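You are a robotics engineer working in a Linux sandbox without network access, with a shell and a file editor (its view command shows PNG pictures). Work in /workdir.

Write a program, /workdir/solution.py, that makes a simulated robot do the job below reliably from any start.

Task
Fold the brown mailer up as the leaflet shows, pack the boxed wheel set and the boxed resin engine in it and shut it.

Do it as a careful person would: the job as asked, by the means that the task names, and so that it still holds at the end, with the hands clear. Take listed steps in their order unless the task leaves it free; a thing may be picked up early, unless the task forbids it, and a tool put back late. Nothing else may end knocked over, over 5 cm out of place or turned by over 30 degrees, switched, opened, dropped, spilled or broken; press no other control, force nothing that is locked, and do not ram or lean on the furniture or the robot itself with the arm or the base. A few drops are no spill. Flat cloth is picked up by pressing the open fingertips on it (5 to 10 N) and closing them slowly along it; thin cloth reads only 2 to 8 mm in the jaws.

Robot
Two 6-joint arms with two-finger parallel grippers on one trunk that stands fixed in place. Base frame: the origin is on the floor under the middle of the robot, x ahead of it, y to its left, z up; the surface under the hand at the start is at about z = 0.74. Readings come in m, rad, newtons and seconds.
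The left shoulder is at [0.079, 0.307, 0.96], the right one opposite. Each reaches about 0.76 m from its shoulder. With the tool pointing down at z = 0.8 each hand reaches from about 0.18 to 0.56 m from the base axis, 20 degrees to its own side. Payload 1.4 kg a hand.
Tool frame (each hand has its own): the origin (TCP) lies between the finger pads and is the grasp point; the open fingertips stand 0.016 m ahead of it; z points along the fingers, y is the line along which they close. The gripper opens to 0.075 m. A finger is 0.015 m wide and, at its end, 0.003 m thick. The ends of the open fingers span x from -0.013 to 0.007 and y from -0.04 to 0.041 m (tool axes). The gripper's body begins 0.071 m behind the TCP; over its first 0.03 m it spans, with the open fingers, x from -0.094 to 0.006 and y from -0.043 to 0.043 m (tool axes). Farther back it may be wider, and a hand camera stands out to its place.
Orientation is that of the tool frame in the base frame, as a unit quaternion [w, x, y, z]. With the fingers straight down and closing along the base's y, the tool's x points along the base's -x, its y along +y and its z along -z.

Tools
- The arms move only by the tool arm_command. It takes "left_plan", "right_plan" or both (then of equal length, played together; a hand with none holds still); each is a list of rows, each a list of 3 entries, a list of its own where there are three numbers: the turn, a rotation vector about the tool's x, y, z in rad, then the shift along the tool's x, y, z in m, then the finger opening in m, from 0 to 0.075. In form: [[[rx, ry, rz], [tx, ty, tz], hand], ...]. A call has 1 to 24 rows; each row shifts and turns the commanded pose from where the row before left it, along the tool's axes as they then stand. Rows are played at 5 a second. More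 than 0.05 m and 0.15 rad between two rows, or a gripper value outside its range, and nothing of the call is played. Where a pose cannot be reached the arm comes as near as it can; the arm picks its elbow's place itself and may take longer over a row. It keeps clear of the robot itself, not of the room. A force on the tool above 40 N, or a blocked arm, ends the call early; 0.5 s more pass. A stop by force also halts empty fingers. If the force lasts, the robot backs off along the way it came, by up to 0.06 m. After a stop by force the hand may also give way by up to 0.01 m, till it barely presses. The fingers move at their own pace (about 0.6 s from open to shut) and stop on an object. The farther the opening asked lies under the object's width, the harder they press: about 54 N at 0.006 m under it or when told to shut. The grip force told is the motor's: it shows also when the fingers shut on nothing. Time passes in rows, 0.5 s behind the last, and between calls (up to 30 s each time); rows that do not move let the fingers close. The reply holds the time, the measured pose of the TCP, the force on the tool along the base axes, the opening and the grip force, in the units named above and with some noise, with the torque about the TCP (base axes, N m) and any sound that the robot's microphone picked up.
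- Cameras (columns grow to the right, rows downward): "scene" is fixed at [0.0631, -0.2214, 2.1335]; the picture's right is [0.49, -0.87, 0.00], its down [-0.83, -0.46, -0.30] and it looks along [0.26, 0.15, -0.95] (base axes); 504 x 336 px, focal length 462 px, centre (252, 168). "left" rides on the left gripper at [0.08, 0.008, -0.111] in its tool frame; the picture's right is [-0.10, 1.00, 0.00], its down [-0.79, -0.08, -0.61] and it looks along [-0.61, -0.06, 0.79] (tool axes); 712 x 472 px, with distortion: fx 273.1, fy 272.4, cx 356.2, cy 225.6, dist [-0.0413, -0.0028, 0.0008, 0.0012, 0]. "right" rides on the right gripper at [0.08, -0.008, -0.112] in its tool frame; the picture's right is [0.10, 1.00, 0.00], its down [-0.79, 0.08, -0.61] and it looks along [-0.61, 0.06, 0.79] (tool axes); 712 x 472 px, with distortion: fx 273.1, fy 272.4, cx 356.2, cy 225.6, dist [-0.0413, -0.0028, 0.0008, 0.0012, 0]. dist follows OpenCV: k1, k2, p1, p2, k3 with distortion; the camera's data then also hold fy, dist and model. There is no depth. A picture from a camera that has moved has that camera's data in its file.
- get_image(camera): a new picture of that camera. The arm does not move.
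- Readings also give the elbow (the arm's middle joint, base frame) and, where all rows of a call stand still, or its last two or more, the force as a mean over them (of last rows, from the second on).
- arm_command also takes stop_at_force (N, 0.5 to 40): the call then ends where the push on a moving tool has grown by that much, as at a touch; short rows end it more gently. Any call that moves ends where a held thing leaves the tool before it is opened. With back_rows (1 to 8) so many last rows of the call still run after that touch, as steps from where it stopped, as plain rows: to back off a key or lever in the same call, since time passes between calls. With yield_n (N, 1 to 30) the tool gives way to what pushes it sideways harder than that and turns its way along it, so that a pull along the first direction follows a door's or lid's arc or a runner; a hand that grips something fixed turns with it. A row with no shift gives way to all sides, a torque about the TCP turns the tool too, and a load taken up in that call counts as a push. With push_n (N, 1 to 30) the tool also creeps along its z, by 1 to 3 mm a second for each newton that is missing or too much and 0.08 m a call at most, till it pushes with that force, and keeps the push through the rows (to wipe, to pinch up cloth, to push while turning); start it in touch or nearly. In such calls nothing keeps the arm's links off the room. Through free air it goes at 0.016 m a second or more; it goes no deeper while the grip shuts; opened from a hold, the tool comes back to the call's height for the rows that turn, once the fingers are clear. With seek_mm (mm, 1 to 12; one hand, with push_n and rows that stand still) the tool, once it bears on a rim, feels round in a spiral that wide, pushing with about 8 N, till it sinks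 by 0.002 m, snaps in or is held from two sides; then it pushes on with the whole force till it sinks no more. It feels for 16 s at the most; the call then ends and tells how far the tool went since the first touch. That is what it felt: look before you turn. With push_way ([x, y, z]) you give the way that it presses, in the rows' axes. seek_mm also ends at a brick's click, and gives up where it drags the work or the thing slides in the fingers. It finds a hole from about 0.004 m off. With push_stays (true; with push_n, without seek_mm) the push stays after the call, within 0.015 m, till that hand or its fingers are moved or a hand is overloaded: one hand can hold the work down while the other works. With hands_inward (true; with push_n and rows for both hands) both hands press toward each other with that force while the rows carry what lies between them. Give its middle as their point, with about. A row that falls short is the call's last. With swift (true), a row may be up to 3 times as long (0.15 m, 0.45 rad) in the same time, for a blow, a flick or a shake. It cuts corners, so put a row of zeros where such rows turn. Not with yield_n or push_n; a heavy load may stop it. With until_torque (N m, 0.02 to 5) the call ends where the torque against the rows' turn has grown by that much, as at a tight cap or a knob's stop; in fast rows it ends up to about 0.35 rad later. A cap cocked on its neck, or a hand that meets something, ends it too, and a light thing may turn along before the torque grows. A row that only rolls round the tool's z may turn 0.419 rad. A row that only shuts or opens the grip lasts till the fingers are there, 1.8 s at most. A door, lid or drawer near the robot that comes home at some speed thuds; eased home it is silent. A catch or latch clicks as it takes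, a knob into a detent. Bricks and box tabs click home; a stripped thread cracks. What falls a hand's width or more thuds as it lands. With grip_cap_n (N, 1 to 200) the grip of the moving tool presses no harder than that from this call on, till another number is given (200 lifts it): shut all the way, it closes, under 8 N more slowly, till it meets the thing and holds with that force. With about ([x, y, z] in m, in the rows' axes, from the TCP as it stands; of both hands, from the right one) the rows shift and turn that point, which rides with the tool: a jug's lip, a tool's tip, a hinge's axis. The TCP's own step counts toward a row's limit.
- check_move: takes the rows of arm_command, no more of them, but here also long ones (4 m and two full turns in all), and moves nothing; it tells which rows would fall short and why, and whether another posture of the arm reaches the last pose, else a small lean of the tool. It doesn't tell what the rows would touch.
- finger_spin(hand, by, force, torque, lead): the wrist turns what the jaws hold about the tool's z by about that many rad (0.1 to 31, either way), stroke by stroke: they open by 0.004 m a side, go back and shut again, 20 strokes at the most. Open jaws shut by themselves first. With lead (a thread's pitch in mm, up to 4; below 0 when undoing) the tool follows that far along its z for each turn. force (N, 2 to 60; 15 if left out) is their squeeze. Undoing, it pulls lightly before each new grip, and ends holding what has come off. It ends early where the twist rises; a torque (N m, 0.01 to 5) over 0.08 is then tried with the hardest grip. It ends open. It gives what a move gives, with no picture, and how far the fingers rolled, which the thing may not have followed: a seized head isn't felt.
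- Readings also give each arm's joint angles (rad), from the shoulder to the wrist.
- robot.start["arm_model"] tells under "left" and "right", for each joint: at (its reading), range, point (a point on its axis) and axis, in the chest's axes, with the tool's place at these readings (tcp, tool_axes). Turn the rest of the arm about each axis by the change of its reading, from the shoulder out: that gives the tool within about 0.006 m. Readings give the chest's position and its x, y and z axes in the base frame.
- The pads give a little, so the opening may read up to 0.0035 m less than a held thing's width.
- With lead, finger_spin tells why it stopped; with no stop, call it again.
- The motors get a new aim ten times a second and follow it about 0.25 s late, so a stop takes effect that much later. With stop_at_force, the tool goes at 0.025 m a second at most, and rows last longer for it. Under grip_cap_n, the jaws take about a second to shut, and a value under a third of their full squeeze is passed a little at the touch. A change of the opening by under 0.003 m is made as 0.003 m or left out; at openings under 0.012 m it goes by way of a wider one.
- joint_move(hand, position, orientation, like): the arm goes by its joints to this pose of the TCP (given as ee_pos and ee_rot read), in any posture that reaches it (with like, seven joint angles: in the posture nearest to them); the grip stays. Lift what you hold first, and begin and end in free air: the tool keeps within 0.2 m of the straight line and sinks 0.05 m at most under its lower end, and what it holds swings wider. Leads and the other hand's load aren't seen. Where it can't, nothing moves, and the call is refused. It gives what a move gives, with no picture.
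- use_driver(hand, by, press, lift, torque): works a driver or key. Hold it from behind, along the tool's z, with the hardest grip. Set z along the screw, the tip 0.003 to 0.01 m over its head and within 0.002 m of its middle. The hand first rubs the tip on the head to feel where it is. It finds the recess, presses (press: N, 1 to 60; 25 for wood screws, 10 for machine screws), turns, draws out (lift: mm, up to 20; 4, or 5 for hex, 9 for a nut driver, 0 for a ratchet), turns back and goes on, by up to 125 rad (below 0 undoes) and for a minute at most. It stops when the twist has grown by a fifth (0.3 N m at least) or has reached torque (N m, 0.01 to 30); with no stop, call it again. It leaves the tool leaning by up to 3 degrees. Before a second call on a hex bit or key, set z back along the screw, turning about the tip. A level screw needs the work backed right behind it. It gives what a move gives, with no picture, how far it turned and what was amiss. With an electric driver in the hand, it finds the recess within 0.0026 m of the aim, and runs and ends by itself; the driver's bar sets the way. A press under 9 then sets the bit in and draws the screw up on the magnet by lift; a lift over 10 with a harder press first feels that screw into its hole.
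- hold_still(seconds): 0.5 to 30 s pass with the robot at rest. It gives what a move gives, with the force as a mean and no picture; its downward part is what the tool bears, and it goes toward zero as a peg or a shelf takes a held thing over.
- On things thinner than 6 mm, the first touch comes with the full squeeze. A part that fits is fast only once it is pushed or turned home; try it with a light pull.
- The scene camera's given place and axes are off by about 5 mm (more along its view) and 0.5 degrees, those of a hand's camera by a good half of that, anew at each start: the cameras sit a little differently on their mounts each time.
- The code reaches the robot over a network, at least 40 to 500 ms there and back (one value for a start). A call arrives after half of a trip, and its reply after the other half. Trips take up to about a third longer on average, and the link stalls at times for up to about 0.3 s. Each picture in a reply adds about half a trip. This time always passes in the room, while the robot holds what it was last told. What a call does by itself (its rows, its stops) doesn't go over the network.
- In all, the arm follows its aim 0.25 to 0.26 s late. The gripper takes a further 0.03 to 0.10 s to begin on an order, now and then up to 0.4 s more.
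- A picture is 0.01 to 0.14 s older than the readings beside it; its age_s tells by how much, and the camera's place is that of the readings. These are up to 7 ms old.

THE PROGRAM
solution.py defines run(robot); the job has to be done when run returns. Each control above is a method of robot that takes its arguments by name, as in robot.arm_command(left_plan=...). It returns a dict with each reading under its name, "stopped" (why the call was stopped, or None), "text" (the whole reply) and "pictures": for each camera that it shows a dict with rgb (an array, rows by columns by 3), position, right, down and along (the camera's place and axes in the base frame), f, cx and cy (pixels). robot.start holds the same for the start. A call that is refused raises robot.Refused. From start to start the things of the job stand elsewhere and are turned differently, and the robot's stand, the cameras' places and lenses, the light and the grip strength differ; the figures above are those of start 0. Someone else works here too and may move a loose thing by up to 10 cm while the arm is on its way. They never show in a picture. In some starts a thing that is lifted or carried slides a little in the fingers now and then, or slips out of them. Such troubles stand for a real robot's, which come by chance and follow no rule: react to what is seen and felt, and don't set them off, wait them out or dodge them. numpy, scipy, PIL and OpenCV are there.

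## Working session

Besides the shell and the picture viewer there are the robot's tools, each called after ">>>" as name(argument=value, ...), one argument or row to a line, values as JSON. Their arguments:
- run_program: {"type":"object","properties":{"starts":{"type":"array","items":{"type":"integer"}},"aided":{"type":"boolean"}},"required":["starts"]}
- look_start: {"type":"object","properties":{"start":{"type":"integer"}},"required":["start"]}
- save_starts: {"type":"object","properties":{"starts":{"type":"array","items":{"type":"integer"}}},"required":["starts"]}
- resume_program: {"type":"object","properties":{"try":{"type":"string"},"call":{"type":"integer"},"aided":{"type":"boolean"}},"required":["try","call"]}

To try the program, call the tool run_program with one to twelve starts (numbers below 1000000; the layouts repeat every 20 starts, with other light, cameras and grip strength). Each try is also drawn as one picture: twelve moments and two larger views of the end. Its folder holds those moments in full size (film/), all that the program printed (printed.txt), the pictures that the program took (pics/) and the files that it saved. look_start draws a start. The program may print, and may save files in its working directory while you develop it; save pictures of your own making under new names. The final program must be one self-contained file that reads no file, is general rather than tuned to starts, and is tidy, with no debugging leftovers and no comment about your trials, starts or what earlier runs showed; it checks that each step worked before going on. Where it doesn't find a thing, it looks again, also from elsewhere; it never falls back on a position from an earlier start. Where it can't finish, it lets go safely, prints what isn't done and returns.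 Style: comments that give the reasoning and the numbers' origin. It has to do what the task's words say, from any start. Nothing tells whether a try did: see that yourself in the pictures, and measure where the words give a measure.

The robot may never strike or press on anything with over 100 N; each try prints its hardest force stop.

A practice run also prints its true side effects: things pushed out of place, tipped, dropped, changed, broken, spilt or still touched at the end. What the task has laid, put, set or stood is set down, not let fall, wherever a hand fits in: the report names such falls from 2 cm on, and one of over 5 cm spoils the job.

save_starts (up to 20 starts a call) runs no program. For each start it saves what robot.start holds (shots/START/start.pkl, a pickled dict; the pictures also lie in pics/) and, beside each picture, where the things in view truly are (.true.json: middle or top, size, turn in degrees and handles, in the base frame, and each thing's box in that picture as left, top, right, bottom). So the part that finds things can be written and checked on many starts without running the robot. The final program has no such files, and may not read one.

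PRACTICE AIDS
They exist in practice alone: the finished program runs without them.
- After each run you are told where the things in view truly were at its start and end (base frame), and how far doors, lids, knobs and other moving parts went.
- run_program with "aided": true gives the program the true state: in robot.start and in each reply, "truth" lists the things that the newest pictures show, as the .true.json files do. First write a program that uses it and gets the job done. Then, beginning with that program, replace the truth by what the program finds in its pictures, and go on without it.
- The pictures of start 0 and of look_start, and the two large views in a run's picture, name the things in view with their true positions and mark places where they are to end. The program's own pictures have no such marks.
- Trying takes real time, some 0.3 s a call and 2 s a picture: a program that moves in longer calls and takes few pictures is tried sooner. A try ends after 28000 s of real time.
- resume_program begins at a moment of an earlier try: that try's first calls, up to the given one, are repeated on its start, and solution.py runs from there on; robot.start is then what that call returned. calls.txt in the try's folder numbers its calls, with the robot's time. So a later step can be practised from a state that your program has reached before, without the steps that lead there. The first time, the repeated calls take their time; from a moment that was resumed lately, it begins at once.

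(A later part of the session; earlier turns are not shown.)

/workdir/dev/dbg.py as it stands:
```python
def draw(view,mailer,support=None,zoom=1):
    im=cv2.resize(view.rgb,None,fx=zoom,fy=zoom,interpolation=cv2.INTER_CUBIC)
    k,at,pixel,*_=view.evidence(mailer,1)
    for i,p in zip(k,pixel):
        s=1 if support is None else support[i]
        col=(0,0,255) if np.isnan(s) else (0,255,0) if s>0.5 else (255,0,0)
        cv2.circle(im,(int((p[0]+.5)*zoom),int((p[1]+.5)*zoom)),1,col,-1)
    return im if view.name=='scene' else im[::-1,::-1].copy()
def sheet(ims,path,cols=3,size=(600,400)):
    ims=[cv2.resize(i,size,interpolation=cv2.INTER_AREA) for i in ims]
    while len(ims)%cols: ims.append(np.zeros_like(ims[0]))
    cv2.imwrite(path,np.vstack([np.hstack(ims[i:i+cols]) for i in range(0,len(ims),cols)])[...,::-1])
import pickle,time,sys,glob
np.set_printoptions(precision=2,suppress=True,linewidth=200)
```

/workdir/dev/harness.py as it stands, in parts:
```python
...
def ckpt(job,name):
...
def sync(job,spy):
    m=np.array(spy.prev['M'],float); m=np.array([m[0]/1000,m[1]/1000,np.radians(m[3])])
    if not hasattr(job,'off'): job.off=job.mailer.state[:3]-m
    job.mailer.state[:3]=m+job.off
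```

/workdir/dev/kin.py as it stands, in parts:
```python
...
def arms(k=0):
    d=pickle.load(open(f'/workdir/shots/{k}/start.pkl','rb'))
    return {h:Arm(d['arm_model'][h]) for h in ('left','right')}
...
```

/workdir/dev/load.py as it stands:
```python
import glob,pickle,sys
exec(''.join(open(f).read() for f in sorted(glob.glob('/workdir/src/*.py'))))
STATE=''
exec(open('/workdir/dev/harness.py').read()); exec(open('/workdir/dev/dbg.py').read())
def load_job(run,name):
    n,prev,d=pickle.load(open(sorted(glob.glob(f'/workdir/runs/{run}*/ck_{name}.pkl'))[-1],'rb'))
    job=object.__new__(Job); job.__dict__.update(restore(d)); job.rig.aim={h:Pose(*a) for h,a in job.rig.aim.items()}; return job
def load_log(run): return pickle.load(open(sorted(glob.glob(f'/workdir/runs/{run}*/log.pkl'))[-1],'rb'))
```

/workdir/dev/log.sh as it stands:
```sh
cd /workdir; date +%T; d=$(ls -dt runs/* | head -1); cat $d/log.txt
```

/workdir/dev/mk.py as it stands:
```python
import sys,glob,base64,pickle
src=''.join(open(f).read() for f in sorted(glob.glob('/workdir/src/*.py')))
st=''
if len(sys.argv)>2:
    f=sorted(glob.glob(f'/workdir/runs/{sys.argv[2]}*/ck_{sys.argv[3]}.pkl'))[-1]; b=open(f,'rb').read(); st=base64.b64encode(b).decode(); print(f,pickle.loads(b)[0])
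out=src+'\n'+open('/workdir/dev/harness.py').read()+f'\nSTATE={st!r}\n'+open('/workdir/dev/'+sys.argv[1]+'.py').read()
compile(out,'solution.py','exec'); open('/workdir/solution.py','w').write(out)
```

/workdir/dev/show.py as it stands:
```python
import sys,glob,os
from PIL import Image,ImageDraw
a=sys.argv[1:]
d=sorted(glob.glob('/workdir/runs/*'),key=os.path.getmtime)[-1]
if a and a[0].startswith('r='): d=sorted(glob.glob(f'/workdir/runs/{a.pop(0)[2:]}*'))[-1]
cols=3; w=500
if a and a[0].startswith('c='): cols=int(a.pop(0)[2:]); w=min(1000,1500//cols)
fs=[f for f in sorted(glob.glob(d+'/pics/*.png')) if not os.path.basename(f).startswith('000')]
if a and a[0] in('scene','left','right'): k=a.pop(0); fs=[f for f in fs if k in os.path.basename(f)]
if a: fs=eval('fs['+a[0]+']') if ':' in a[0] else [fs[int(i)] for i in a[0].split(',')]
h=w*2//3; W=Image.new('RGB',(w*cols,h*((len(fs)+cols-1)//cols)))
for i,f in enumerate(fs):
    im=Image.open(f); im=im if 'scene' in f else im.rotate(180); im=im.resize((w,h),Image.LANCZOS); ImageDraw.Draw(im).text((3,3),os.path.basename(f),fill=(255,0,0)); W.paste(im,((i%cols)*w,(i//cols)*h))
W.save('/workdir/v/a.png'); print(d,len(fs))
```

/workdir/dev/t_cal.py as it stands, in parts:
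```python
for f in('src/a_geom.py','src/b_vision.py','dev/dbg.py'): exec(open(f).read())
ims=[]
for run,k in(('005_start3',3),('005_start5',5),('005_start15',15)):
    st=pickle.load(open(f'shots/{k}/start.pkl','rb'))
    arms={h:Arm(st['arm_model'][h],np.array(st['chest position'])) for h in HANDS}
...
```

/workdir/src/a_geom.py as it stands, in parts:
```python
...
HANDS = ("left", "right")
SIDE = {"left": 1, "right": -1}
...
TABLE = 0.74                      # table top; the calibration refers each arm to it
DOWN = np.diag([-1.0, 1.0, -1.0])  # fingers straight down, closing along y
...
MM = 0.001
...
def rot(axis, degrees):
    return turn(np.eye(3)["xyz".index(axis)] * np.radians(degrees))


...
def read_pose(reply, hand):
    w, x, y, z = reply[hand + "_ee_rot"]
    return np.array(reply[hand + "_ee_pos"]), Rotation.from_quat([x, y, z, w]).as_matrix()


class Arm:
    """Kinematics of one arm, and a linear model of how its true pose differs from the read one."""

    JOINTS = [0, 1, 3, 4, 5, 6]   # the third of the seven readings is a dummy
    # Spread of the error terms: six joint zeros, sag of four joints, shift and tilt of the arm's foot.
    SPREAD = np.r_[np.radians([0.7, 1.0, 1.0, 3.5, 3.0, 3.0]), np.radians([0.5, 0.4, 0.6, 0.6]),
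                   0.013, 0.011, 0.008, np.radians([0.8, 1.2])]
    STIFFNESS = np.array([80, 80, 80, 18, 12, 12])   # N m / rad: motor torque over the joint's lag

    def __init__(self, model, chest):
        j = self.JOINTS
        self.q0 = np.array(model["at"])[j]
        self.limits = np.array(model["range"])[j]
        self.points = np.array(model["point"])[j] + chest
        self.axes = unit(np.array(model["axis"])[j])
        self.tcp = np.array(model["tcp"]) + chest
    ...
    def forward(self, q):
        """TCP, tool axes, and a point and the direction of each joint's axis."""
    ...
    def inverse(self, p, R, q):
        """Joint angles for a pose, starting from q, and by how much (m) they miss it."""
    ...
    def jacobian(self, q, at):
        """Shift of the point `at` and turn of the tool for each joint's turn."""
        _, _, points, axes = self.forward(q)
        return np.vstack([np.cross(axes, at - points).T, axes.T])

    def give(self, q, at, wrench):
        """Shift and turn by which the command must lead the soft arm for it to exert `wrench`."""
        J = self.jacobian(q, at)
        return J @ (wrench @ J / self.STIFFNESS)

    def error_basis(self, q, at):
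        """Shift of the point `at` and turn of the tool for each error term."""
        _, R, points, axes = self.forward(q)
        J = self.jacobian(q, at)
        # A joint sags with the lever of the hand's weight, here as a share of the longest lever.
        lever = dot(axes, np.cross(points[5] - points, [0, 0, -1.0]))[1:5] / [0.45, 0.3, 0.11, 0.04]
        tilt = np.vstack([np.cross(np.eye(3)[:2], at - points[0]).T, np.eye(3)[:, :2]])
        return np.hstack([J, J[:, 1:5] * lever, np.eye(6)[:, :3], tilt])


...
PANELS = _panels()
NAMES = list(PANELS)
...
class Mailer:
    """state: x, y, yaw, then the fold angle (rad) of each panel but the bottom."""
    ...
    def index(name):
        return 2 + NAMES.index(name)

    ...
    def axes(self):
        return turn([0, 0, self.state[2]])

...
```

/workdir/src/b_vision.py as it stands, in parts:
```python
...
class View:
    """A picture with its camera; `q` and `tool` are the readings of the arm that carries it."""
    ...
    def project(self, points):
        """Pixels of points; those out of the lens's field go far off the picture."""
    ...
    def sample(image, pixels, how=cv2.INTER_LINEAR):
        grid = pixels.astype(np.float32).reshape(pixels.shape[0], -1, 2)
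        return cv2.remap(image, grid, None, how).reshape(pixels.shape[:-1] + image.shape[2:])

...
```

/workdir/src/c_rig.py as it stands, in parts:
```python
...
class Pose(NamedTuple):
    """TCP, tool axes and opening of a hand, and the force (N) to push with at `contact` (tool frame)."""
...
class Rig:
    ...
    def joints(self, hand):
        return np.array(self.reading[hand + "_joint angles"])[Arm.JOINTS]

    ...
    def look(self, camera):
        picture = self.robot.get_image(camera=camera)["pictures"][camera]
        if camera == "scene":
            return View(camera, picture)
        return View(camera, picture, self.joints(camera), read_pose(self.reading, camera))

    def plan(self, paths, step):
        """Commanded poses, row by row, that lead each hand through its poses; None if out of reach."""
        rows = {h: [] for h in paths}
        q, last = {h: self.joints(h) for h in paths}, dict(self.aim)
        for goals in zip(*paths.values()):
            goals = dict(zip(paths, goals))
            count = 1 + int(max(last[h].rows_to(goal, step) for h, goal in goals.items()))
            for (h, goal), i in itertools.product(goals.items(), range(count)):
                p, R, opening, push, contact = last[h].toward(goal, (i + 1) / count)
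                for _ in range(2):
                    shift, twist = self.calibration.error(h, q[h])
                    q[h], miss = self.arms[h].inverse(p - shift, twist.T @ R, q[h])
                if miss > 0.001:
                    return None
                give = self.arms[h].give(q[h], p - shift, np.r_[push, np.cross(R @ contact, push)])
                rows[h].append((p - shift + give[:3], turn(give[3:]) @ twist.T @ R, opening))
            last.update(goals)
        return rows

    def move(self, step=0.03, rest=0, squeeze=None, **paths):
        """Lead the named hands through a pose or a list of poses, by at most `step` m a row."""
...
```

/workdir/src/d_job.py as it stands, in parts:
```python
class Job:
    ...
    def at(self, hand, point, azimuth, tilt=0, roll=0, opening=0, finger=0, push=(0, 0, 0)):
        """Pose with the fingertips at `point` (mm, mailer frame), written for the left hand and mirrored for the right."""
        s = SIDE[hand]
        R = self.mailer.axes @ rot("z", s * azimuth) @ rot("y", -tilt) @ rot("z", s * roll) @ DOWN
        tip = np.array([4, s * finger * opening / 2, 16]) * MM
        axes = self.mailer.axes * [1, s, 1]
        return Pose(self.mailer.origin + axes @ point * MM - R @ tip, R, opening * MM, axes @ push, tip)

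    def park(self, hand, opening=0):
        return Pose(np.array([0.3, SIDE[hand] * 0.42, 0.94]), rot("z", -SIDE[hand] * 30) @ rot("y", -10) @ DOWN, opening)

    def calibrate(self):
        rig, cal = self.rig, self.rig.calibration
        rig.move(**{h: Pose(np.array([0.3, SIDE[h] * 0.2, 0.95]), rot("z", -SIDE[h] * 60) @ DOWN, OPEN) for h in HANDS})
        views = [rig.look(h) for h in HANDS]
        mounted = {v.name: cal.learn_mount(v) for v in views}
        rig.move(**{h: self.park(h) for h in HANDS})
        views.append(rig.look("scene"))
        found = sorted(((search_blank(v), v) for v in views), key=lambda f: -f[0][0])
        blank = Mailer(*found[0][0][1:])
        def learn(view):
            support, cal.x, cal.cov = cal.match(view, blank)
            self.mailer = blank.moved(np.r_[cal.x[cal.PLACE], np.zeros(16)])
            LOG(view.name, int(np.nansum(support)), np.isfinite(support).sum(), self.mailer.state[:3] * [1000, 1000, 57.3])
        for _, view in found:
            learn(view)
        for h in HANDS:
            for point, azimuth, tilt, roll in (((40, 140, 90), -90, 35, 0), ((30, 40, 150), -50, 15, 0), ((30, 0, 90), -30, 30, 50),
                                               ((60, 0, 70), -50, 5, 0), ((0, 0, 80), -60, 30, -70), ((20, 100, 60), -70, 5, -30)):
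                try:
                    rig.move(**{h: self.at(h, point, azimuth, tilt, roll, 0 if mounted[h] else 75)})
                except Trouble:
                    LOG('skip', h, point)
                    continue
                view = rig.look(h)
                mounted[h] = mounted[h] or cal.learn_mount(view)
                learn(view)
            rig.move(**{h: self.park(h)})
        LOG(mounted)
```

```bash
cd /workdir; cat > dev/x1.py <<'E'
def experiment(job,spy):
    rig=job.rig; at=job.at
    spy.verbose=True
    P=lambda x,z,a,g,f=0:at('right',(x,45,z),0,-a,-90,g,1,(0,0,-f))
    rig.move(right=P(-50,2,-3,52,18),step=0.01,rest=3,squeeze=10)
    rig.move(right=[P(-51,2,a,52,18) for a in(10,20,30)],step=0.006,rest=1)
    L=lambda x,z,y=70,f=(0,0,0):at('left',(x,y,z),-90,40,0,0,0,f)
    def A(a,r,f=0):
        c,s=np.cos(np.radians(a)),np.sin(np.radians(a)); return L(-56.5-r*c,r*s,70,(f*s,0,f*c))
    rig.move(left=[L(-115,100,140),L(-115,40,100),L(-115,20)]); rig.move(left=A(25,50),step=0.008); rig.look('left')
    rig.move(right=P(-51,2,30,75,14),step=0.01,rest=3)
    H=lambda z,f=0,fx=0:at('right',(35,30,z),-90,0,90,75,0,(fx,0,-f))
    H=lambda z,f=0,fx=0:at('right',(65,30,z),-90,30,0,75,0,(fx,0,-f))
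    rig.move(right=[P(-51,2,30,75,0),P(-40,60,20,75)],step=0.012); rig.move(right=[H(60),H(15)]); rig.move(right=[H(1),H(1,20,-2)],step=0.005)
    rig.look('right'); sync(job,spy); ckpt(job,'under')
    for a in(60,75,90,105,120,140,160,175):
        sync(job,spy)
        rig.move(left=[A(b,50,3) for b in np.arange(25,a-10,15)]+[A(a-8,50,4)],step=0.012,rest=2)
        if a in (90,175): rig.look('right'); rig.robot.hold_still(seconds=1)
        rig.move(left=[A(b,50,1) for b in np.arange(25,a-10,15)][::-1]+[A(10,50)],step=0.012,rest=2)
        if a==90:
            rig.robot.hold_still(seconds=10)
            rig.move(left=[A(b,50,3) for b in np.arange(25,a-10,15)]+[A(a-8,50,4)],step=0.012,rest=2)
            rig.robot.hold_still(seconds=20)
            rig.move(left=[A(b,50,1) for b in np.arange(25,a-10,15)][::-1]+[A(10,50)],step=0.012,rest=2)
            rig.robot.hold_still(seconds=10)
    for t in (2,5,20): rig.robot.hold_still(seconds=t)
    rig.look('right'); rig.look('left'); rig.look('scene')
E
python3 dev/mk.py x1 015 r3
```

```text
/workdir/runs/015_start16/ck_r3.pkl 49
```

>>> resume_program(
  try="015_start16",
  call=49,
  aided=true,
)

```text
start 16: the program ran to its end; ended at 240 s after 41 calls; force stops 0; side effects: swap mailer front is still touched; swap mailer back is still touched; picture: runs/017_start16/film.png
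truly, at the start (base frame, m): brown mailer middle [0.39, -0.045, 0.741], turned -90.0 degrees; boxed wheel set middle [0.571, 0.189, 0.749], turned -130.0 degrees; brown mailer inside top [0.394, -0.045, 0.743], turned -90.0 degrees; boxed resin engine middle [0.573, -0.282, 0.749], turned -49.0 degrees; brown mailer right inner wall middle [0.39, -0.239, 0.741], turned to 0.0 degrees (shut 90.0, open 0.0); brown mailer right wall top middle [0.39, -0.205, 0.741], turned to 0.0 degrees (shut 90.0, open 0.0); brown mailer right front ear middle [0.303, -0.16, 0.741], turned to -0.0 degrees (shut 90.0, open 0.0); brown mailer left inner wall middle [0.389, 0.149, 0.741], turned to 0.0 degrees (shut 90.0, open 0.0); folded blue t-shirt middle [0.56, 0.653, 0.771], turned -89.0 degrees; brown mailer right outer wall middle [0.39, -0.17, 0.741], turned to -0.0 degrees (shut 90.0, open 0.0); folded blue t-shirt middle [0.563, 0.657, 0.75], turned -91.0 degrees; brown mailer left wall top middle [0.389, 0.115, 0.741], turned to 0.0 degrees (shut 90.0, open 0.0)
truly, at the end (base frame, m): brown mailer middle [0.4, -0.049, 0.741], turned -91.0 degrees; boxed wheel set middle [0.571, 0.189, 0.749], turned -130.0 degrees; brown mailer inside top [0.404, -0.049, 0.743], turned -91.0 degrees; boxed resin engine middle [0.573, -0.282, 0.749], turned -49.0 degrees; brown mailer left front ear middle [0.316, 0.068, 0.749], turned to -0.0 degrees (shut 90.0, open 0.0); brown mailer back wall middle [0.488, -0.051, 0.741], turned to -0.0 degrees (shut 90.0, open 0.0); brown mailer front wall middle [0.313, -0.047, 0.749], turned to 14.1 degrees (shut 90.0, open 0.0); brown mailer right back ear middle [0.484, -0.165, 0.742], turned to 0.0 degrees (shut 90.0, open 0.0); brown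 mailer right outer wall middle [0.397, -0.174, 0.742], turned to 0.0 degrees (shut 90.0, open 0.0); brown mailer left outer wall middle [0.402, 0.076, 0.742], turned to 0.0 degrees (shut 90.0, open 0.0); brown mailer lid middle [0.574, -0.052, 0.741], turned to 0.0 degrees (shut 90.0, open 0.0); brown mailer left wall top middle [0.403, 0.111, 0.742], turned to -0.0 degrees (shut 90.0, open 0.0); brown mailer right lid wing middle [0.573, -0.157, 0.742], turned to 0.1 degrees (shut 90.0, open 0.0); brown mailer right wall top middle [0.397, -0.209, 0.742], turned to -0.0 degrees (shut 90.0, open 0.0); brown mailer left back ear middle [0.489, 0.064, 0.742], turned to 0.0 degrees (shut 90.0, open 0.0); brown mailer left inner wall middle [0.403, 0.145, 0.742], turned to -0.0 degrees (shut 90.0, open 0.0)
truly, parts that move: brown mailer right inner wall turns from 90 (shut) to 0 (open) degrees: 0 at the start, 0 to 0 on the way, -0 at the end; brown mailer right wall top turns from 90 (shut) to 0 (open) degrees: 0 at the start, 0 to 0 on the way, -0 at the end; brown mailer right front ear turns from 90 (shut) to 0 (open) degrees: -0 at the start, -0 to -0 on the way, 0 at the end; brown mailer left inner wall turns from 90 (shut) to 0 (open) degrees: 0 at the start, 0 to 0 on the way, -0 at the end; brown mailer right outer wall turns from 90 (shut) to 0 (open) degrees: -0 at the start, -0 to 0.1 on the way, 0 at the end; brown mailer left wall top turns from 90 (shut) to 0 (open) degrees: 0 at the start, 0 to 0 on the way, -0 at the end; brown mailer front wall turns from 90 (shut) to 0 (open) degrees: 16.8 at the start, 13.5 to 48.6 on the way, 14.1 at the end; brown mailer left front ear turns from 90 (shut) to 0 (open) degrees: -0 at the start, -0 to -0 on the way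, -0 at the end
```

```bash
sh /workdir/dev/log.sh; cd /workdir; python3 dev/show.py
```

```text
10:12:57
50  r tip[-90.0,-47.7,-0.1] F[-5,0,20] g58.0/12 M=(389,-44,1,0,0) F=16 
51  r tip[-82.7,-47.2,16.3] F[-2,0,14] g57.4/9 M=(389,-44,0,0,0) F=49 
52  l tip[-115.8,72.1,21.8] F[-1,2,1] g0.0/43  
53  l tip[-105.9,69.7,22.0] F[-3,0,1] g0.0/43  
54 pic left  
55  r tip[-89.8,-50.7,21.0] F[4,1,10] g74.2/0 M=(391,-45,1,-1,0) F=29 
56  r tip[-64.3,-65.9,55.3] F[5,-2,-6] g74.2/0 M=(399,-49,1,-1,0) F=26 
57  r tip[64.5,-30.1,17.1] F[0,0,2] g74.8/0  
58  r tip[60.9,-29.9,-0.1] F[-3,-4,25] g74.2/0  
59 pic right  
CKPT under 59
60  l tip[-66.0,62.3,48.9] F[0,-1,-2] g0.0/43 F=23 
61  l tip[-100.8,67.5,14.0] F[0,0,3] g0.0/43 M=(399,-49,0,-1,0) F=15 
62  l tip[-53.0,65.6,55.9] F[0,0,-1] g0.0/43 M=(399,-49,1,-1,0) F=20 
63  l tip[-101.8,68.4,12.6] F[0,1,3] g0.0/43 M=(399,-49,0,-1,0) F=14 
64  l tip[-38.1,66.8,59.5] F[-1,0,0] g0.0/43 M=(399,-49,1,-1,0) F=20 
65 pic right  
66   
67  l tip[-101.4,69.8,13.1] F[1,1,1] g0.0/42 M=(399,-49,0,-1,0) F=14 
68   
69  l tip[-39.1,67.1,59.0] F[-1,1,-1] g0.0/42 M=(399,-49,1,-1,0) F=20 
70   
71  l tip[-101.9,69.3,13.0] F[0,1,2] g0.0/43 M=(399,-49,0,-1,0) F=14 
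72  M=(400,-49,0,-1,0) 
73  l tip[-28.0,71.0,57.0] F[-1,0,0] g0.0/42 M=(400,-49,1,-1,0) F=20 
74  l tip[-100.9,70.1,13.0] F[0,1,2] g0.0/42 M=(400,-49,0,-1,0) F=15 
75  l tip[-18.5,72.9,49.8] F[-1,0,1] g0.0/42 M=(400,-49,1,-1,0) F=20 
76  l tip[-101.3,70.8,14.0] F[1,1,2] g0.0/43 M=(400,-49,0,-1,0) F=15 
77  l tip[-10.9,77.1,34.0] F[-2,1,0] g0.0/43 M=(400,-49,1,-1,0) F=20 
78  l tip[-101.8,70.1,13.8] F[1,0,3] g0.0/42 M=(400,-49,0,-1,0) F=15 
79  l tip[-8.5,78.2,16.8] F[-1,0,0] g0.0/43 M=(400,-49,1,-1,0) F=20 
80  l tip[-100.9,70.5,12.9] F[-1,0,2] g0.0/43 M=(400,-49,0,-1,0) F=14 
81  l tip[-10.8,80.9,1.9] F[-3,0,2] g0.0/43 M=(400,-49,1,-1,0) F=20 
82 pic right  
83  M=(400,-49,0,-1,0) 
84  l tip[-100.9,71.8,13.0] F[1,1,2] g0.0/43 F=15 
85  F=14 
86   
87   
88 pic right  
89 pic left  
90 pic scene  
/workdir/runs/017_start16 7
```

View /workdir/v/a.png

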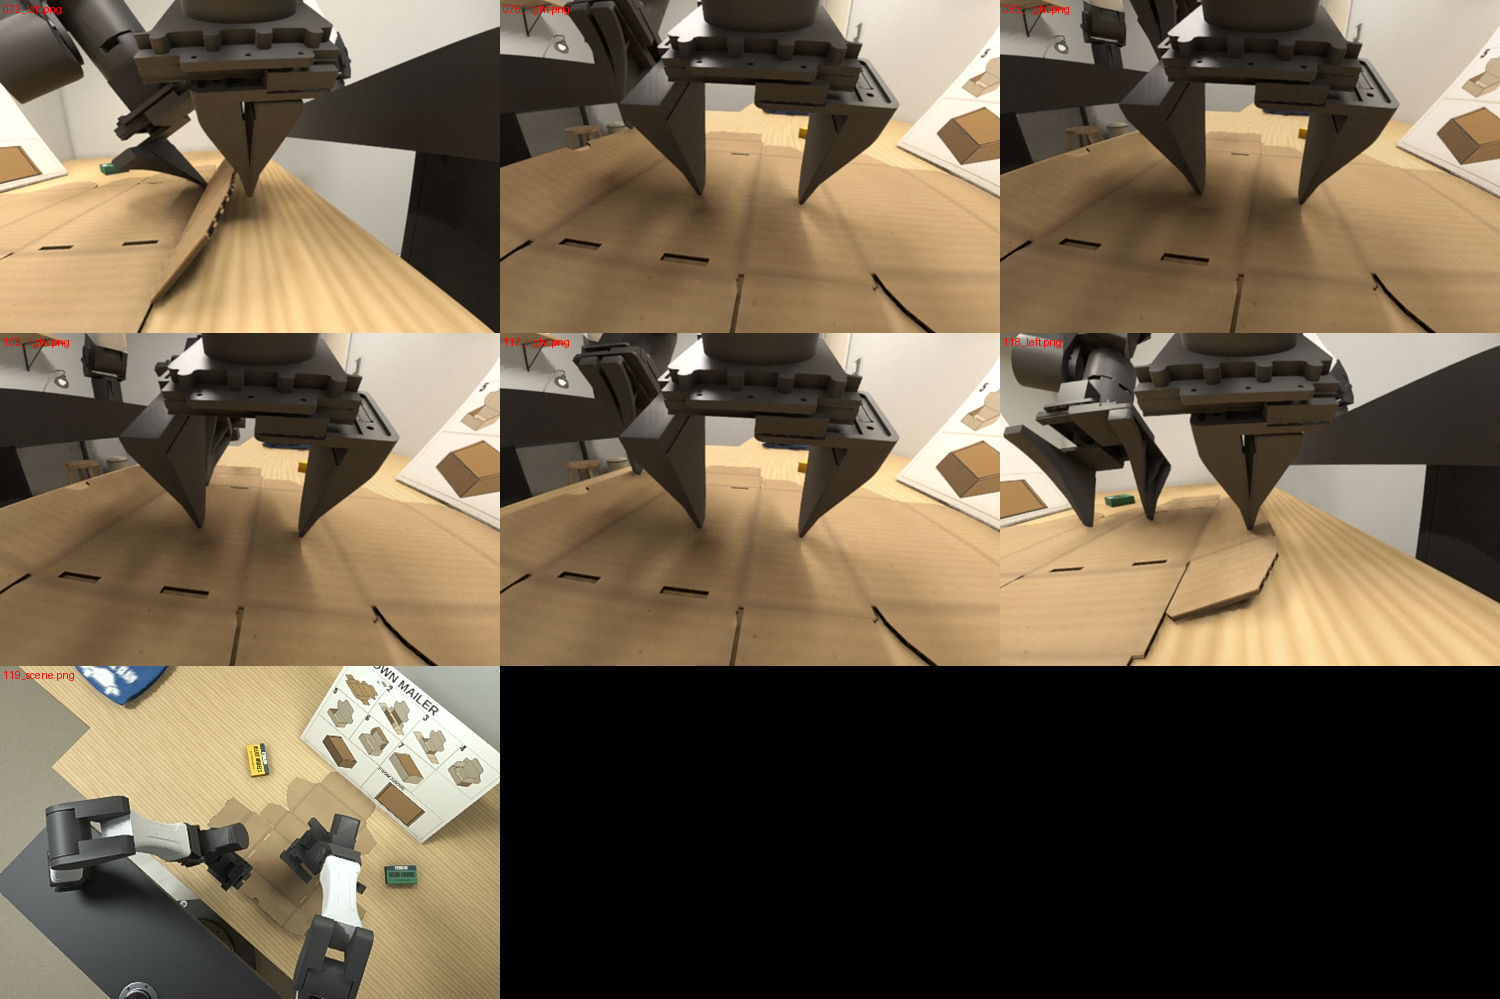

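```bash
cd /workdir; cat > dev/layouts.py <<'E'
exec(open('/workdir/dev/load.py').read())
import json
ims=[]
for k in range(20):
    d=pickle.load(open(f'shots/{k}/start.pkl','rb')); T={}
    for c in('scene','left','right'):
        for t in json.load(open(f'shots/{k}/pics/000_{c}.true.json'))['things']: T[t['name']]=t
    cell=0.004; xs=np.arange(0.9,0.0,-cell); ys=np.arange(0.7,-0.7,-cell)
    plane=np.stack(np.broadcast_arrays(xs[:,None],ys,TABLE),-1)
    v=View('scene',d['pictures']['scene']); im=v.sample(v.rgb,v.project(plane)).copy()
    px=lambda p:np.stack([(0.7-p[...,1])/cell,(0.9-p[...,0])/cell],-1).round().astype(np.int32)
    t=T['brown mailer']; m=Mailer(*t['centre'][:2],np.radians(t['yaw']+90))
    for mm,col in((m,(255,0,0)),(Mailer(0.34,0,0),(0,0,255))):
        for n in NAMES: cv2.polylines(im,[px(np.array([(x,y,0) for x,y in PANELS[n][3]])*MM@mm.axes.T+mm.origin)],True,col)
    s='%2d M %.3f %.3f %4.0f'%(k,*t['centre'][:2],t['yaw']+90)
    for n in('boxed wheel set','boxed resin engine'):
        if n in T: cv2.circle(im,px(np.array(T[n]['centre'])).tolist(),12,(0,255,0)); s+='  %.3f %.3f %4.0f'%(*T[n]['centre'][:2],T[n]['yaw'])
    print(s); cv2.putText(im,str(k),(5,20),0,0.7,(255,0,255),2); ims.append(im)
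sheet(ims,'v/a.png',4,(375,240))
E
python3 dev/layouts.py
```

```text
 0 M 0.381 -0.106   27  0.546 0.172  159  0.514 -0.368  169
 1 M 0.407 -0.007    8  0.630 0.296   58  0.651 -0.251  -89
 2 M 0.264 -0.011  -24  0.441 0.213  124  0.524 -0.290   24
 3 M 0.384 -0.044  -28  0.580 0.222 -167  0.573 -0.329   27
 4 M 0.276 -0.104   18  0.413 0.161  -80  0.447 -0.366 -110
 5 M 0.344 -0.164   -1  0.575 0.110   26  0.493 -0.431  103
 6 M 0.309 0.083   19  0.522 0.329 -111  0.491 -0.198  -38
 7 M 0.302 0.084  -13  0.571 0.209  -21  0.510 -0.314 -120
 8 M 0.254 -0.043   14  0.387 0.225  115  0.441 -0.203  -78
 9 M 0.282 0.094   14  0.381 0.300   38  0.423 -0.276  128
10 M 0.276 -0.022    1  0.388 0.240 -169  0.477 -0.295  -16
11 M 0.315 0.056  -10  0.482 0.266 -141  0.568 -0.283   60
12 M 0.316 0.052    9  0.509 0.297  158  0.502 -0.194 -144
13 M 0.336 0.039    3  0.502 0.267  129  0.510 -0.259 -137
14 M 0.253 -0.026  -26  0.446 0.226 -135  0.469 -0.280  -44
15 M 0.307 0.154  -20  0.502 0.341  119  0.457 -0.259  113
16 M 0.390 -0.045    0  0.571 0.189 -130  0.573 -0.282  -49
17 M 0.312 0.010   12  0.518 0.260   20  0.520 -0.241 -103
18 M 0.283 0.050   25  0.396 0.325  -56  0.437 -0.251  -59
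19 M 0.299 -0.094  -13  0.475 0.149  132  0.440 -0.417   96
```

View /workdir/v/a.png

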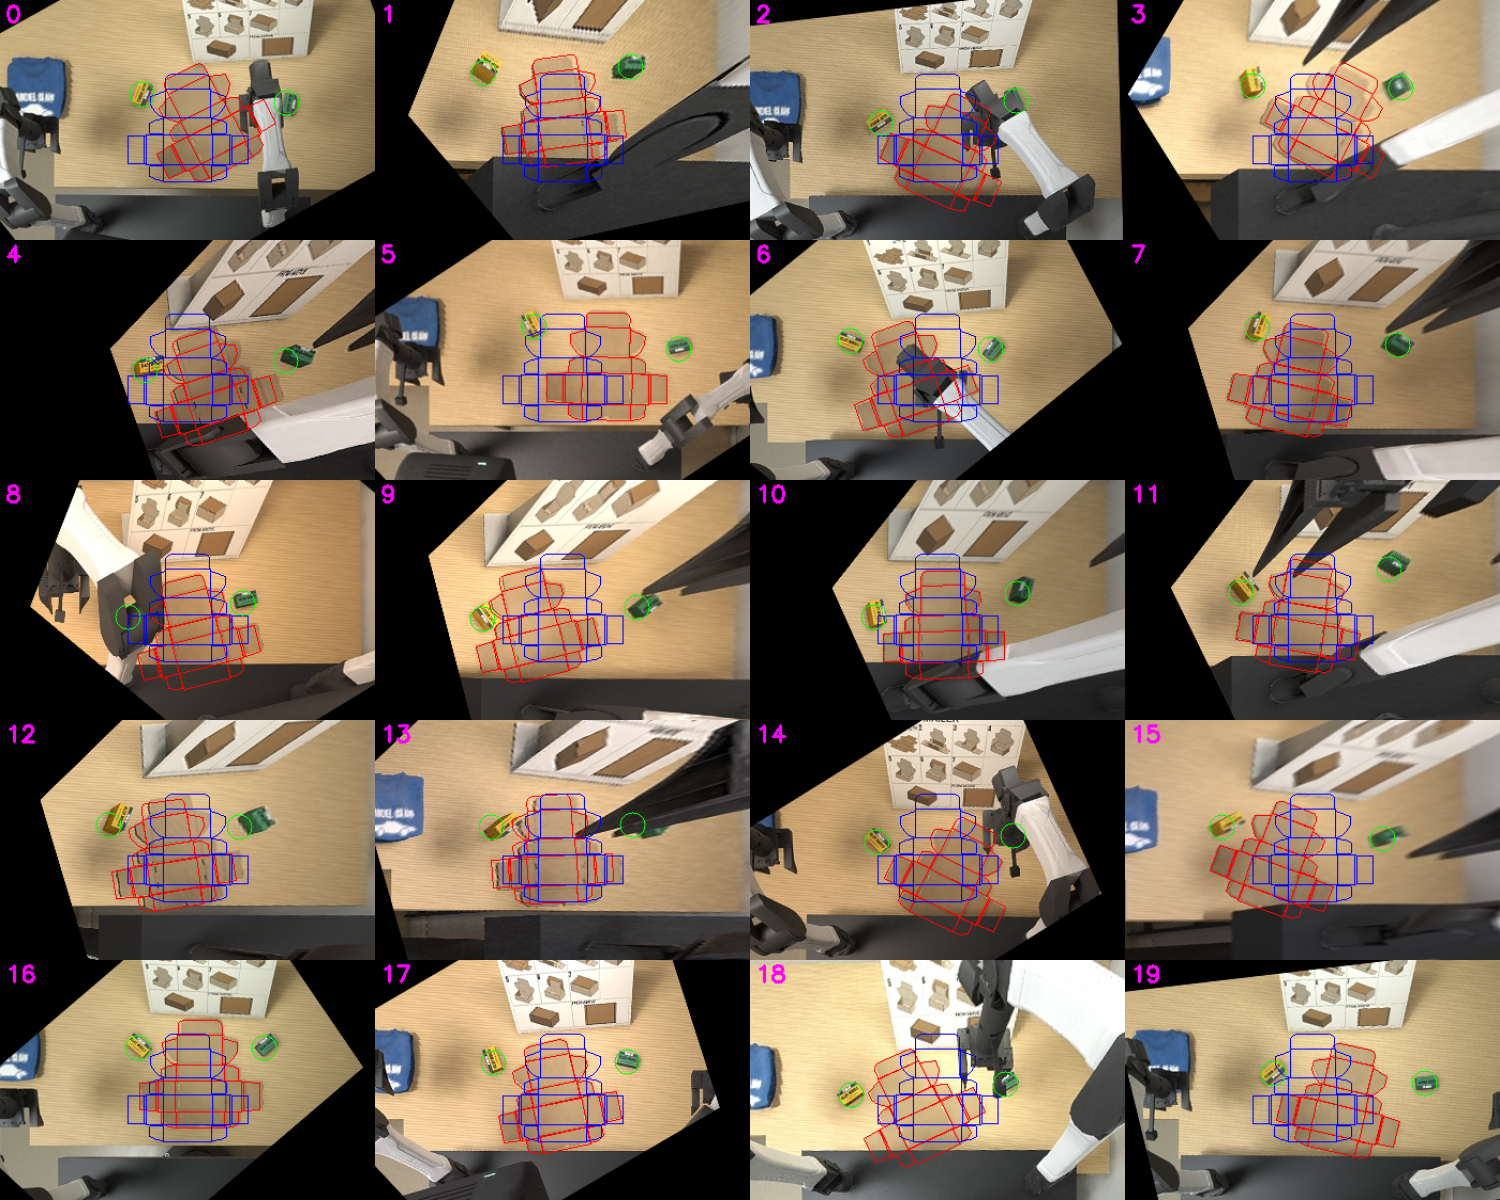

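```bash
cd /workdir; python3 - <<'E'
exec(open('/workdir/dev/load.py').read())
job=load_job('011','cal'); arm=job.rig.arms['right']
def ok(p,R,q): 
    q,m=arm.inverse(p,R,q); return q,m<0.001
for xm in(0.26,0.30,0.34,0.38):
  for y in(-0.07,0,0.06):
    out=[]
    for side in(-20,0,20,35):
        q=arm.q0; best=None
        for a in range(0,80,2):
            R=rot('y',a)@rot('x',side)@rot('z',90)@DOWN
            q,o=ok(np.array([xm-0.05,y,0.743])-R@[0.004,-0.03,0.016],R,q)
            if not o: break
            best=a
        out.append(best)
    print(xm,y,out)
E
```

```text
0.26 -0.07 [44, 56, 66, 74]
0.26 0 [32, 50, 66, 74]
0.26 0.06 [12, 42, 62, 76]
0.3 -0.07 [38, 50, 60, 68]
0.3 0 [24, 44, 58, 68]
0.3 0.06 [6, 36, 56, 70]
0.34 -0.07 [32, 44, 54, 62]
0.34 0 [18, 38, 52, 62]
0.34 0.06 [None, 28, 48, 62]
0.38 -0.07 [26, 38, 48, 56]
0.38 0 [12, 32, 46, 56]
0.38 0.06 [None, 22, 40, 54]
```

```bash
cd /workdir; python3 - <<'E'
s=open('src/d_job.py').read()
a=s.index('    def at('); b=s.index('    def park(')
s='''def pointing(azimuth, tilt=0, roll=0):
    """Tool axes with the fingers `tilt` degrees off straight down toward `azimuth`; unrolled, the camera trails."""
    return rot("z", azimuth) @ rot("y", -tilt) @ rot("z", roll) @ DOWN


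'''+s[:a]+'''    def at(self, hand, point, R, opening=0, finger=0, push=(0, 0, 0)):
        """Pose with a fingertip (-1, 1, or 0 for midway) at `point`.

        All is in mm and the mailer's frame, written for the left hand and mirrored for the right."""
        mirror = np.array([1, SIDE[hand], 1])
        axes = self.mailer.axes * mirror
        R, tip = axes @ R * mirror, np.array([4, finger * opening / 2, 16]) * mirror * MM
        return Pose(self.mailer.origin + axes @ point * MM - R @ tip, R, opening * MM, axes @ push, tip)

'''+s[b:]
s=s.replace('self.at(h, point, azimuth, tilt, roll, 0 if','self.at(h, point, pointing(azimuth, tilt, roll), 0 if')
open('src/d_job.py','w').write(s)
E
cat > dev/x1.py <<'E'
def experiment(job,spy):
    rig=job.rig; at=job.at
    spy.verbose=True
    def P(x,z,a,g,f=0,under=0):
        p=at('right',(x,45,z),rot('y',a)@pointing(-90,25),g,1,(0,0,-f)); return p._replace(opening=(g-under)*MM)
    rig.move(right=[P(-49,90,0,75)]); rig.look('right'); sync(job,spy)
    rig.move(right=[P(-49,18,-3,75)]); rig.move(right=[P(-49,2,-3,75),P(-49,2,-3,75,16)],step=0.004,rest=2)
    for i in range(4):
        g=max(8,68*np.cos(np.radians(spy.prev.get('F',0)+(3 if i else 0))))
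        rig.move(right=P(-50,2,-3,g,18,8),step=0.01,rest=3,squeeze=10)
        rig.move(right=[P(-51,2,a,g,18,8) for a in(10,20,30,40,50)],step=0.008,rest=1)
        rig.look('right')
        rig.move(right=P(-51,2,20,75,14),step=0.01,rest=0)
        rig.move(right=P(-50,2,-3,75,14),step=0.01)
        sync(job,spy)
    ckpt(job,'r3')
    rig.robot.hold_still(seconds=10)
    rig.robot.hold_still(seconds=20)
    rig.look('right')
E
python3 dev/mk.py x1 011 cal
```

```text
/workdir/runs/011_start16/ck_cal.pkl 30
```

>>> resume_program(
  try="011_start16",
  call=30,
  aided=true,
)

```text
start 16: the program ran to its end; ended at 61 s after 5 calls; force stops 0; side effects: swap mailer is still touched; swap mailer front is still touched; picture: runs/018_start16/film.png
truly, at the start (base frame, m): brown mailer middle [0.39, -0.045, 0.741], turned -90.0 degrees; boxed wheel set middle [0.571, 0.189, 0.749], turned -130.0 degrees; brown mailer inside top [0.394, -0.045, 0.743], turned -90.0 degrees; boxed resin engine middle [0.573, -0.282, 0.749], turned -49.0 degrees; brown mailer right inner wall middle [0.39, -0.239, 0.741], turned to 0.0 degrees (shut 90.0, open 0.0); brown mailer right wall top middle [0.39, -0.205, 0.741], turned to 0.0 degrees (shut 90.0, open 0.0); brown mailer right front ear middle [0.303, -0.16, 0.741], turned to -0.0 degrees (shut 90.0, open 0.0); brown mailer left inner wall middle [0.389, 0.149, 0.741], turned to 0.0 degrees (shut 90.0, open 0.0); folded blue t-shirt middle [0.56, 0.653, 0.771], turned -89.0 degrees; brown mailer right outer wall middle [0.39, -0.17, 0.741], turned to -0.0 degrees (shut 90.0, open 0.0); folded blue t-shirt middle [0.563, 0.657, 0.75], turned -91.0 degrees; brown mailer left wall top middle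 [0.389, 0.115, 0.741], turned to 0.0 degrees (shut 90.0, open 0.0)
truly, at the end (base frame, m): brown mailer middle [0.388, -0.045, 0.741], turned -90.0 degrees; boxed wheel set middle [0.571, 0.189, 0.749], turned -130.0 degrees; brown mailer inside top [0.392, -0.045, 0.743], turned -90.0 degrees; boxed resin engine middle [0.573, -0.282, 0.749], turned -49.0 degrees; brown mailer front wall middle [0.3, -0.045, 0.741], turned to 0.0 degrees (shut 90.0, open 0.0); brown mailer right front ear middle [0.302, -0.16, 0.742], turned to 0.0 degrees (shut 90.0, open 0.0); brown mailer right outer wall middle [0.388, -0.17, 0.742], turned to 0.0 degrees (shut 90.0, open 0.0); brown mailer right wall top middle [0.388, -0.205, 0.742], turned to -0.0 degrees (shut 90.0, open 0.0); brown mailer left front ear middle [0.301, 0.07, 0.742], turned to 0.0 degrees (shut 90.0, open 0.0); brown mailer right inner wall middle [0.389, -0.239, 0.742], turned to -0.0 degrees (shut 90.0, open 0.0); brown mailer back wall middle [0.476, -0.045, 0.742], turned to -0.0 degrees (shut 90.0, open 0.0); brown mailer right back ear middle [0.475, -0.16, 0.742], turned to 0.0 degrees (shut 90.0, open 0.0); brown mailer left outer wall middle [0.388, 0.08, 0.742], turned to 0.0 degrees (shut 90.0, open 0.0); brown mailer left wall top middle [0.388, 0.115, 0.742], turned to 0.0 degrees (shut 90.0, open 0.0); brown mailer left back ear middle [0.475, 0.07, 0.742], turned to 0.0 degrees (shut 90.0, open 0.0); brown mailer left inner wall middle [0.388, 0.149, 0.742], turned to 0.0 degrees (shut 90.0, open 0.0)
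truly, parts that move: brown mailer right inner wall turns from 90 (shut) to 0 (open) degrees: 0 at the start, 0 to 0 on the way, -0 at the end; brown mailer right wall top turns from 90 (shut) to 0 (open) degrees: 0 at the start, 0 to 0 on the way, -0 at the end; brown mailer right front ear turns from 90 (shut) to 0 (open) degrees: -0 at the start, -0 to -0 on the way, 0 at the end; brown mailer left inner wall turns from 90 (shut) to 0 (open) degrees: 0 at the start, 0 to 0 on the way, 0 at the end; brown mailer right outer wall turns from 90 (shut) to 0 (open) degrees: -0 at the start, -0 to -0 on the way, 0 at the end; brown mailer left wall top turns from 90 (shut) to 0 (open) degrees: 0 at the start, 0 to 0 on the way, 0 at the end; brown mailer right back ear turns from 90 (shut) to 0 (open) degrees: 0 at the start, 0 to 0 on the way, 0 at the end; brown mailer left front ear turns from 90 (shut) to 0 (open) degrees: -0 at the start, -0 to -0 on the way, 0 at the end
EXC
```

```bash
sh /workdir/dev/log.sh; cd /workdir; python3 dev/show.py
```

```text
10:25:01
31  r tip[-88.0,-48.1,90.3] F[-3,-2,1] g75.0/0  
32 pic right  
33  r tip[-84.6,-43.1,21.3] F[1,0,1] g75.0/0  
34  r tip[-89.1,-46.5,-0.5] F[0,-3,22] g74.8/0 M=(390,-45,1,0,0) 
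35  r tip[-89.4,-46.9,-1.4] F[-2,-3,26] g71.1/8 M=(388,-45,0,0,0) 
Traceback (most recent call last):
  File "solution.py", line 710, in run
    try: experiment(job,spy)
         ~~~~~~~~~~^^^^^^^^^
  File "solution.py", line 731, in experiment
    rig.move(right=[P(-51,2,a,g,18,8) for a in(10,20,30,40,50)],step=0.008,rest=1)
    ~~~~~~~~^^^^^^^^^^^^^^^^^^^^^^^^^^^^^^^^^^^^^^^^^^^^^^^^^^^^^^^^^^^^^^^^^^^^^^
  File "solution.py", line 573, in move
    raise Trouble("a pose is out of reach")
<run_path>.Trouble: a pose is out of reach

/workdir/runs/018_start16 2
```

```bash
cd /workdir; cat > dev/fitk.py <<'E'
exec(open('/workdir/dev/load.py').read())
np.set_printoptions(precision=3)
job=load_job('011','cal'); rig=job.rig; D=[];T=[]
for run in sys.argv[1:]:
  for e in load_log(run):
    if 'cmd' not in e: continue
    rig.reading=r=e['r']
    for h in HANDS:
        q=rig.joints(h); qc,m=rig.arms[h].inverse(*e['cmd'][h],q); q2,_=rig.arms[h].inverse(*read_pose(r,h),q)
        if m>0.001 or abs(r[h+'_ee_pos'][1])>0.38: continue
        J=rig.arms[h].jacobian(q,read_pose(r,h)[0]); T.append(J.T@np.r_[r[h+'_contact_force'],r[h+'_ft_torque']]); D.append(q2-qc)
D=np.array(D);T=np.array(T)
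for j in range(6):
    k,b=np.polyfit(D[:,j],T[:,j],1); print(j,round(k,1),round(b,2),'res',np.std(T[:,j]-k*D[:,j]).round(2),'range',D[:,j].min().round(3),D[:,j].max().round(3))
E
python3 dev/fitk.py 012 013 014 015 016 017 018
```

```text
0 54.6 -0.03 res 0.26 range -0.019 0.024
1 76.4 0.33 res 0.5 range -0.143 0.044
2 84.1 -0.09 res 0.5 range -0.056 0.032
3 9.6 0.13 res 0.37 range -0.08 0.192
4 11.4 -0.0 res 0.12 range -0.102 0.091
5 7.6 0.01 res 0.07 range -0.016 0.038
```

```bash
cd /workdir; cat >> dev/fitk.py <<'E'
im=np.full((600,1200,3),255,np.uint8)
for j in range(6):
    sx=180/np.abs(D[:,j]).max(); sy=140/np.abs(T[:,j]).max(); c=np.array([200+400*(j%3),150+300*(j//3)])
    K=[80,80,80,10,10,10][j]; d=180/sx
    cv2.line(im,(c+[-180,K*d*sy]).astype(int).tolist(),(c+[180,-K*d*sy]).astype(int).tolist(),(0,0,255))
    for a,b in zip(D[:,j],T[:,j]): cv2.circle(im,(c+[a*sx,-b*sy]).astype(int).tolist(),2,(0,0,0),-1)
cv2.imwrite('/workdir/v/a.png',im)
E
python3 dev/fitk.py 012 013 014 015 016 017 018 >/dev/null
```

```text
(no output)
```

View /workdir/v/a.png

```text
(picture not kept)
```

```bash
cd /workdir; python3 - <<'E'
s=open('src/a_geom.py').read()
a=s.index('    def give('); b=s.index('    def error_basis(')
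s=s[:a]+'''    def lead(self, q, at, force):
        """The joint angles to command so that the soft arm stands at q and pushes with `force` at `at`."""
        q = q + force @ self.jacobian(q, at)[:3] / self.STIFFNESS
        return np.clip(q, self.limits[:, 0] + 0.03, self.limits[:, 1] - 0.03)

'''+s[b:]
s=s.replace('[80, 80, 80, 18, 12, 12]','[80, 80, 80, 10, 10, 10]')
open('src/a_geom.py','w').write(s)
s=open('src/c_rig.py').read()
a=s.index('                give = self.arms'); b=s.index('            last.update(goals)')
s=s[:a]+'''                led = self.arms[h].lead(q[h], p - shift + R @ contact, push)
                rows[h].append((*self.arms[h].forward(led)[:2], opening))
'''+s[b:]
open('src/c_rig.py','w').write(s)
E
cat > dev/x1.py <<'E'
def experiment(job,spy):
    rig=job.rig; at=job.at
    spy.verbose=True
    def P(x,z,a,g,f=0,under=0):
        p=at('right',(x,55,z),rot('y',a)@pointing(-90,28),g,1,(0,0,-f)); return p._replace(opening=(g-under)*MM)
    rig.move(right=[P(-49,90,0,75)]); rig.look('right'); sync(job,spy)
    rig.move(right=[P(-49,18,-1,75)]); rig.move(right=[P(-49,2,-1,75),P(-49,2,-1,75,7)],step=0.004,rest=2)
    for i in range(4):
        g=max(8,68*np.cos(np.radians(spy.prev.get('F',0)+(3 if i else 0))))
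        rig.move(right=P(-50,2,-1,g,9,8),step=0.01,rest=3,squeeze=10)
        rig.move(right=[P(-51,1,a,g,15,8) for a in(0,10,20,30,40,48)],step=0.008,rest=1)
        rig.look('right')
        rig.move(right=P(-51,2,20,75,12),step=0.01,rest=0)
        rig.move(right=P(-50,2,-1,75,12),step=0.01)
        sync(job,spy)
    ckpt(job,'r3')
    rig.robot.hold_still(seconds=10)
    rig.robot.hold_still(seconds=20)
    rig.look('right')
E
python3 dev/mk.py x1 011 cal
```

```text
/workdir/runs/011_start16/ck_cal.pkl 30
```

>>> resume_program(
  try="011_start16",
  call=30,
  aided=true,
)

```text
start 16: the program ran to its end; ended at 124 s after 27 calls; force stops 0; side effects: swap mailer front is still touched; picture: runs/019_start16/film.png
truly, at the start (base frame, m): brown mailer middle [0.39, -0.045, 0.741], turned -90.0 degrees; boxed wheel set middle [0.571, 0.189, 0.749], turned -130.0 degrees; brown mailer inside top [0.394, -0.045, 0.743], turned -90.0 degrees; boxed resin engine middle [0.573, -0.282, 0.749], turned -49.0 degrees; brown mailer right inner wall middle [0.39, -0.239, 0.741], turned to 0.0 degrees (shut 90.0, open 0.0); brown mailer right wall top middle [0.39, -0.205, 0.741], turned to 0.0 degrees (shut 90.0, open 0.0); brown mailer right front ear middle [0.303, -0.16, 0.741], turned to -0.0 degrees (shut 90.0, open 0.0); brown mailer left inner wall middle [0.389, 0.149, 0.741], turned to 0.0 degrees (shut 90.0, open 0.0); folded blue t-shirt middle [0.56, 0.653, 0.771], turned -89.0 degrees; brown mailer right outer wall middle [0.39, -0.17, 0.741], turned to -0.0 degrees (shut 90.0, open 0.0); folded blue t-shirt middle [0.563, 0.657, 0.75], turned -91.0 degrees; brown mailer left wall top middle [0.389, 0.115, 0.741],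 turned to 0.0 degrees (shut 90.0, open 0.0)
truly, at the end (base frame, m): brown mailer middle [0.388, -0.046, 0.742], turned -90.0 degrees; boxed wheel set middle [0.571, 0.189, 0.749], turned -130.0 degrees; brown mailer inside top [0.392, -0.046, 0.743], turned -90.0 degrees; boxed resin engine middle [0.573, -0.282, 0.749], turned -49.0 degrees; brown mailer right front ear middle [0.302, -0.161, 0.742], turned to 0.0 degrees (shut 90.0, open 0.0); brown mailer front wall middle [0.3, -0.046, 0.741], turned to 0.0 degrees (shut 90.0, open 0.0); brown mailer right outer wall middle [0.388, -0.171, 0.742], turned to 0.0 degrees (shut 90.0, open 0.0); brown mailer right wall top middle [0.388, -0.206, 0.742], turned to -0.0 degrees (shut 90.0, open 0.0); brown mailer right inner wall middle [0.389, -0.24, 0.742], turned to -0.0 degrees (shut 90.0, open 0.0); brown mailer left front ear middle [0.301, 0.069, 0.742], turned to 0.0 degrees (shut 90.0, open 0.0); brown mailer right back ear middle [0.475, -0.16, 0.742], turned to 0.0 degrees (shut 90.0, open 0.0); brown mailer back wall middle [0.476, -0.045, 0.742], turned to -0.0 degrees (shut 90.0, open 0.0); brown mailer left outer wall middle [0.387, 0.079, 0.742], turned to -0.0 degrees (shut 90.0, open 0.0); brown mailer left wall top middle [0.387, 0.114, 0.742], turned to -0.0 degrees (shut 90.0, open 0.0); brown mailer left back ear middle [0.474, 0.07, 0.742], turned to 0.0 degrees (shut 90.0, open 0.0); brown mailer left inner wall middle [0.387, 0.148, 0.742], turned to -0.0 degrees (shut 90.0, open 0.0)
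truly, parts that move: brown mailer right inner wall turns from 90 (shut) to 0 (open) degrees: 0 at the start, 0 to 0 on the way, -0 at the end; brown mailer right wall top turns from 90 (shut) to 0 (open) degrees: 0 at the start, 0 to 0 on the way, -0 at the end; brown mailer right front ear turns from 90 (shut) to 0 (open) degrees: -0 at the start, -0 to -0 on the way, 0 at the end; brown mailer left inner wall turns from 90 (shut) to 0 (open) degrees: 0 at the start, 0 to 0 on the way, -0 at the end; brown mailer right outer wall turns from 90 (shut) to 0 (open) degrees: -0 at the start, -0 to -0 on the way, 0 at the end; brown mailer left wall top turns from 90 (shut) to 0 (open) degrees: 0 at the start, 0 to 0 on the way, -0 at the end; brown mailer right back ear turns from 90 (shut) to 0 (open) degrees: 0 at the start, 0 to 0 on the way, 0 at the end; brown mailer left front ear turns from 90 (shut) to 0 (open) degrees: -0 at the start, -0 to -0 on the way, 0 at the end
```

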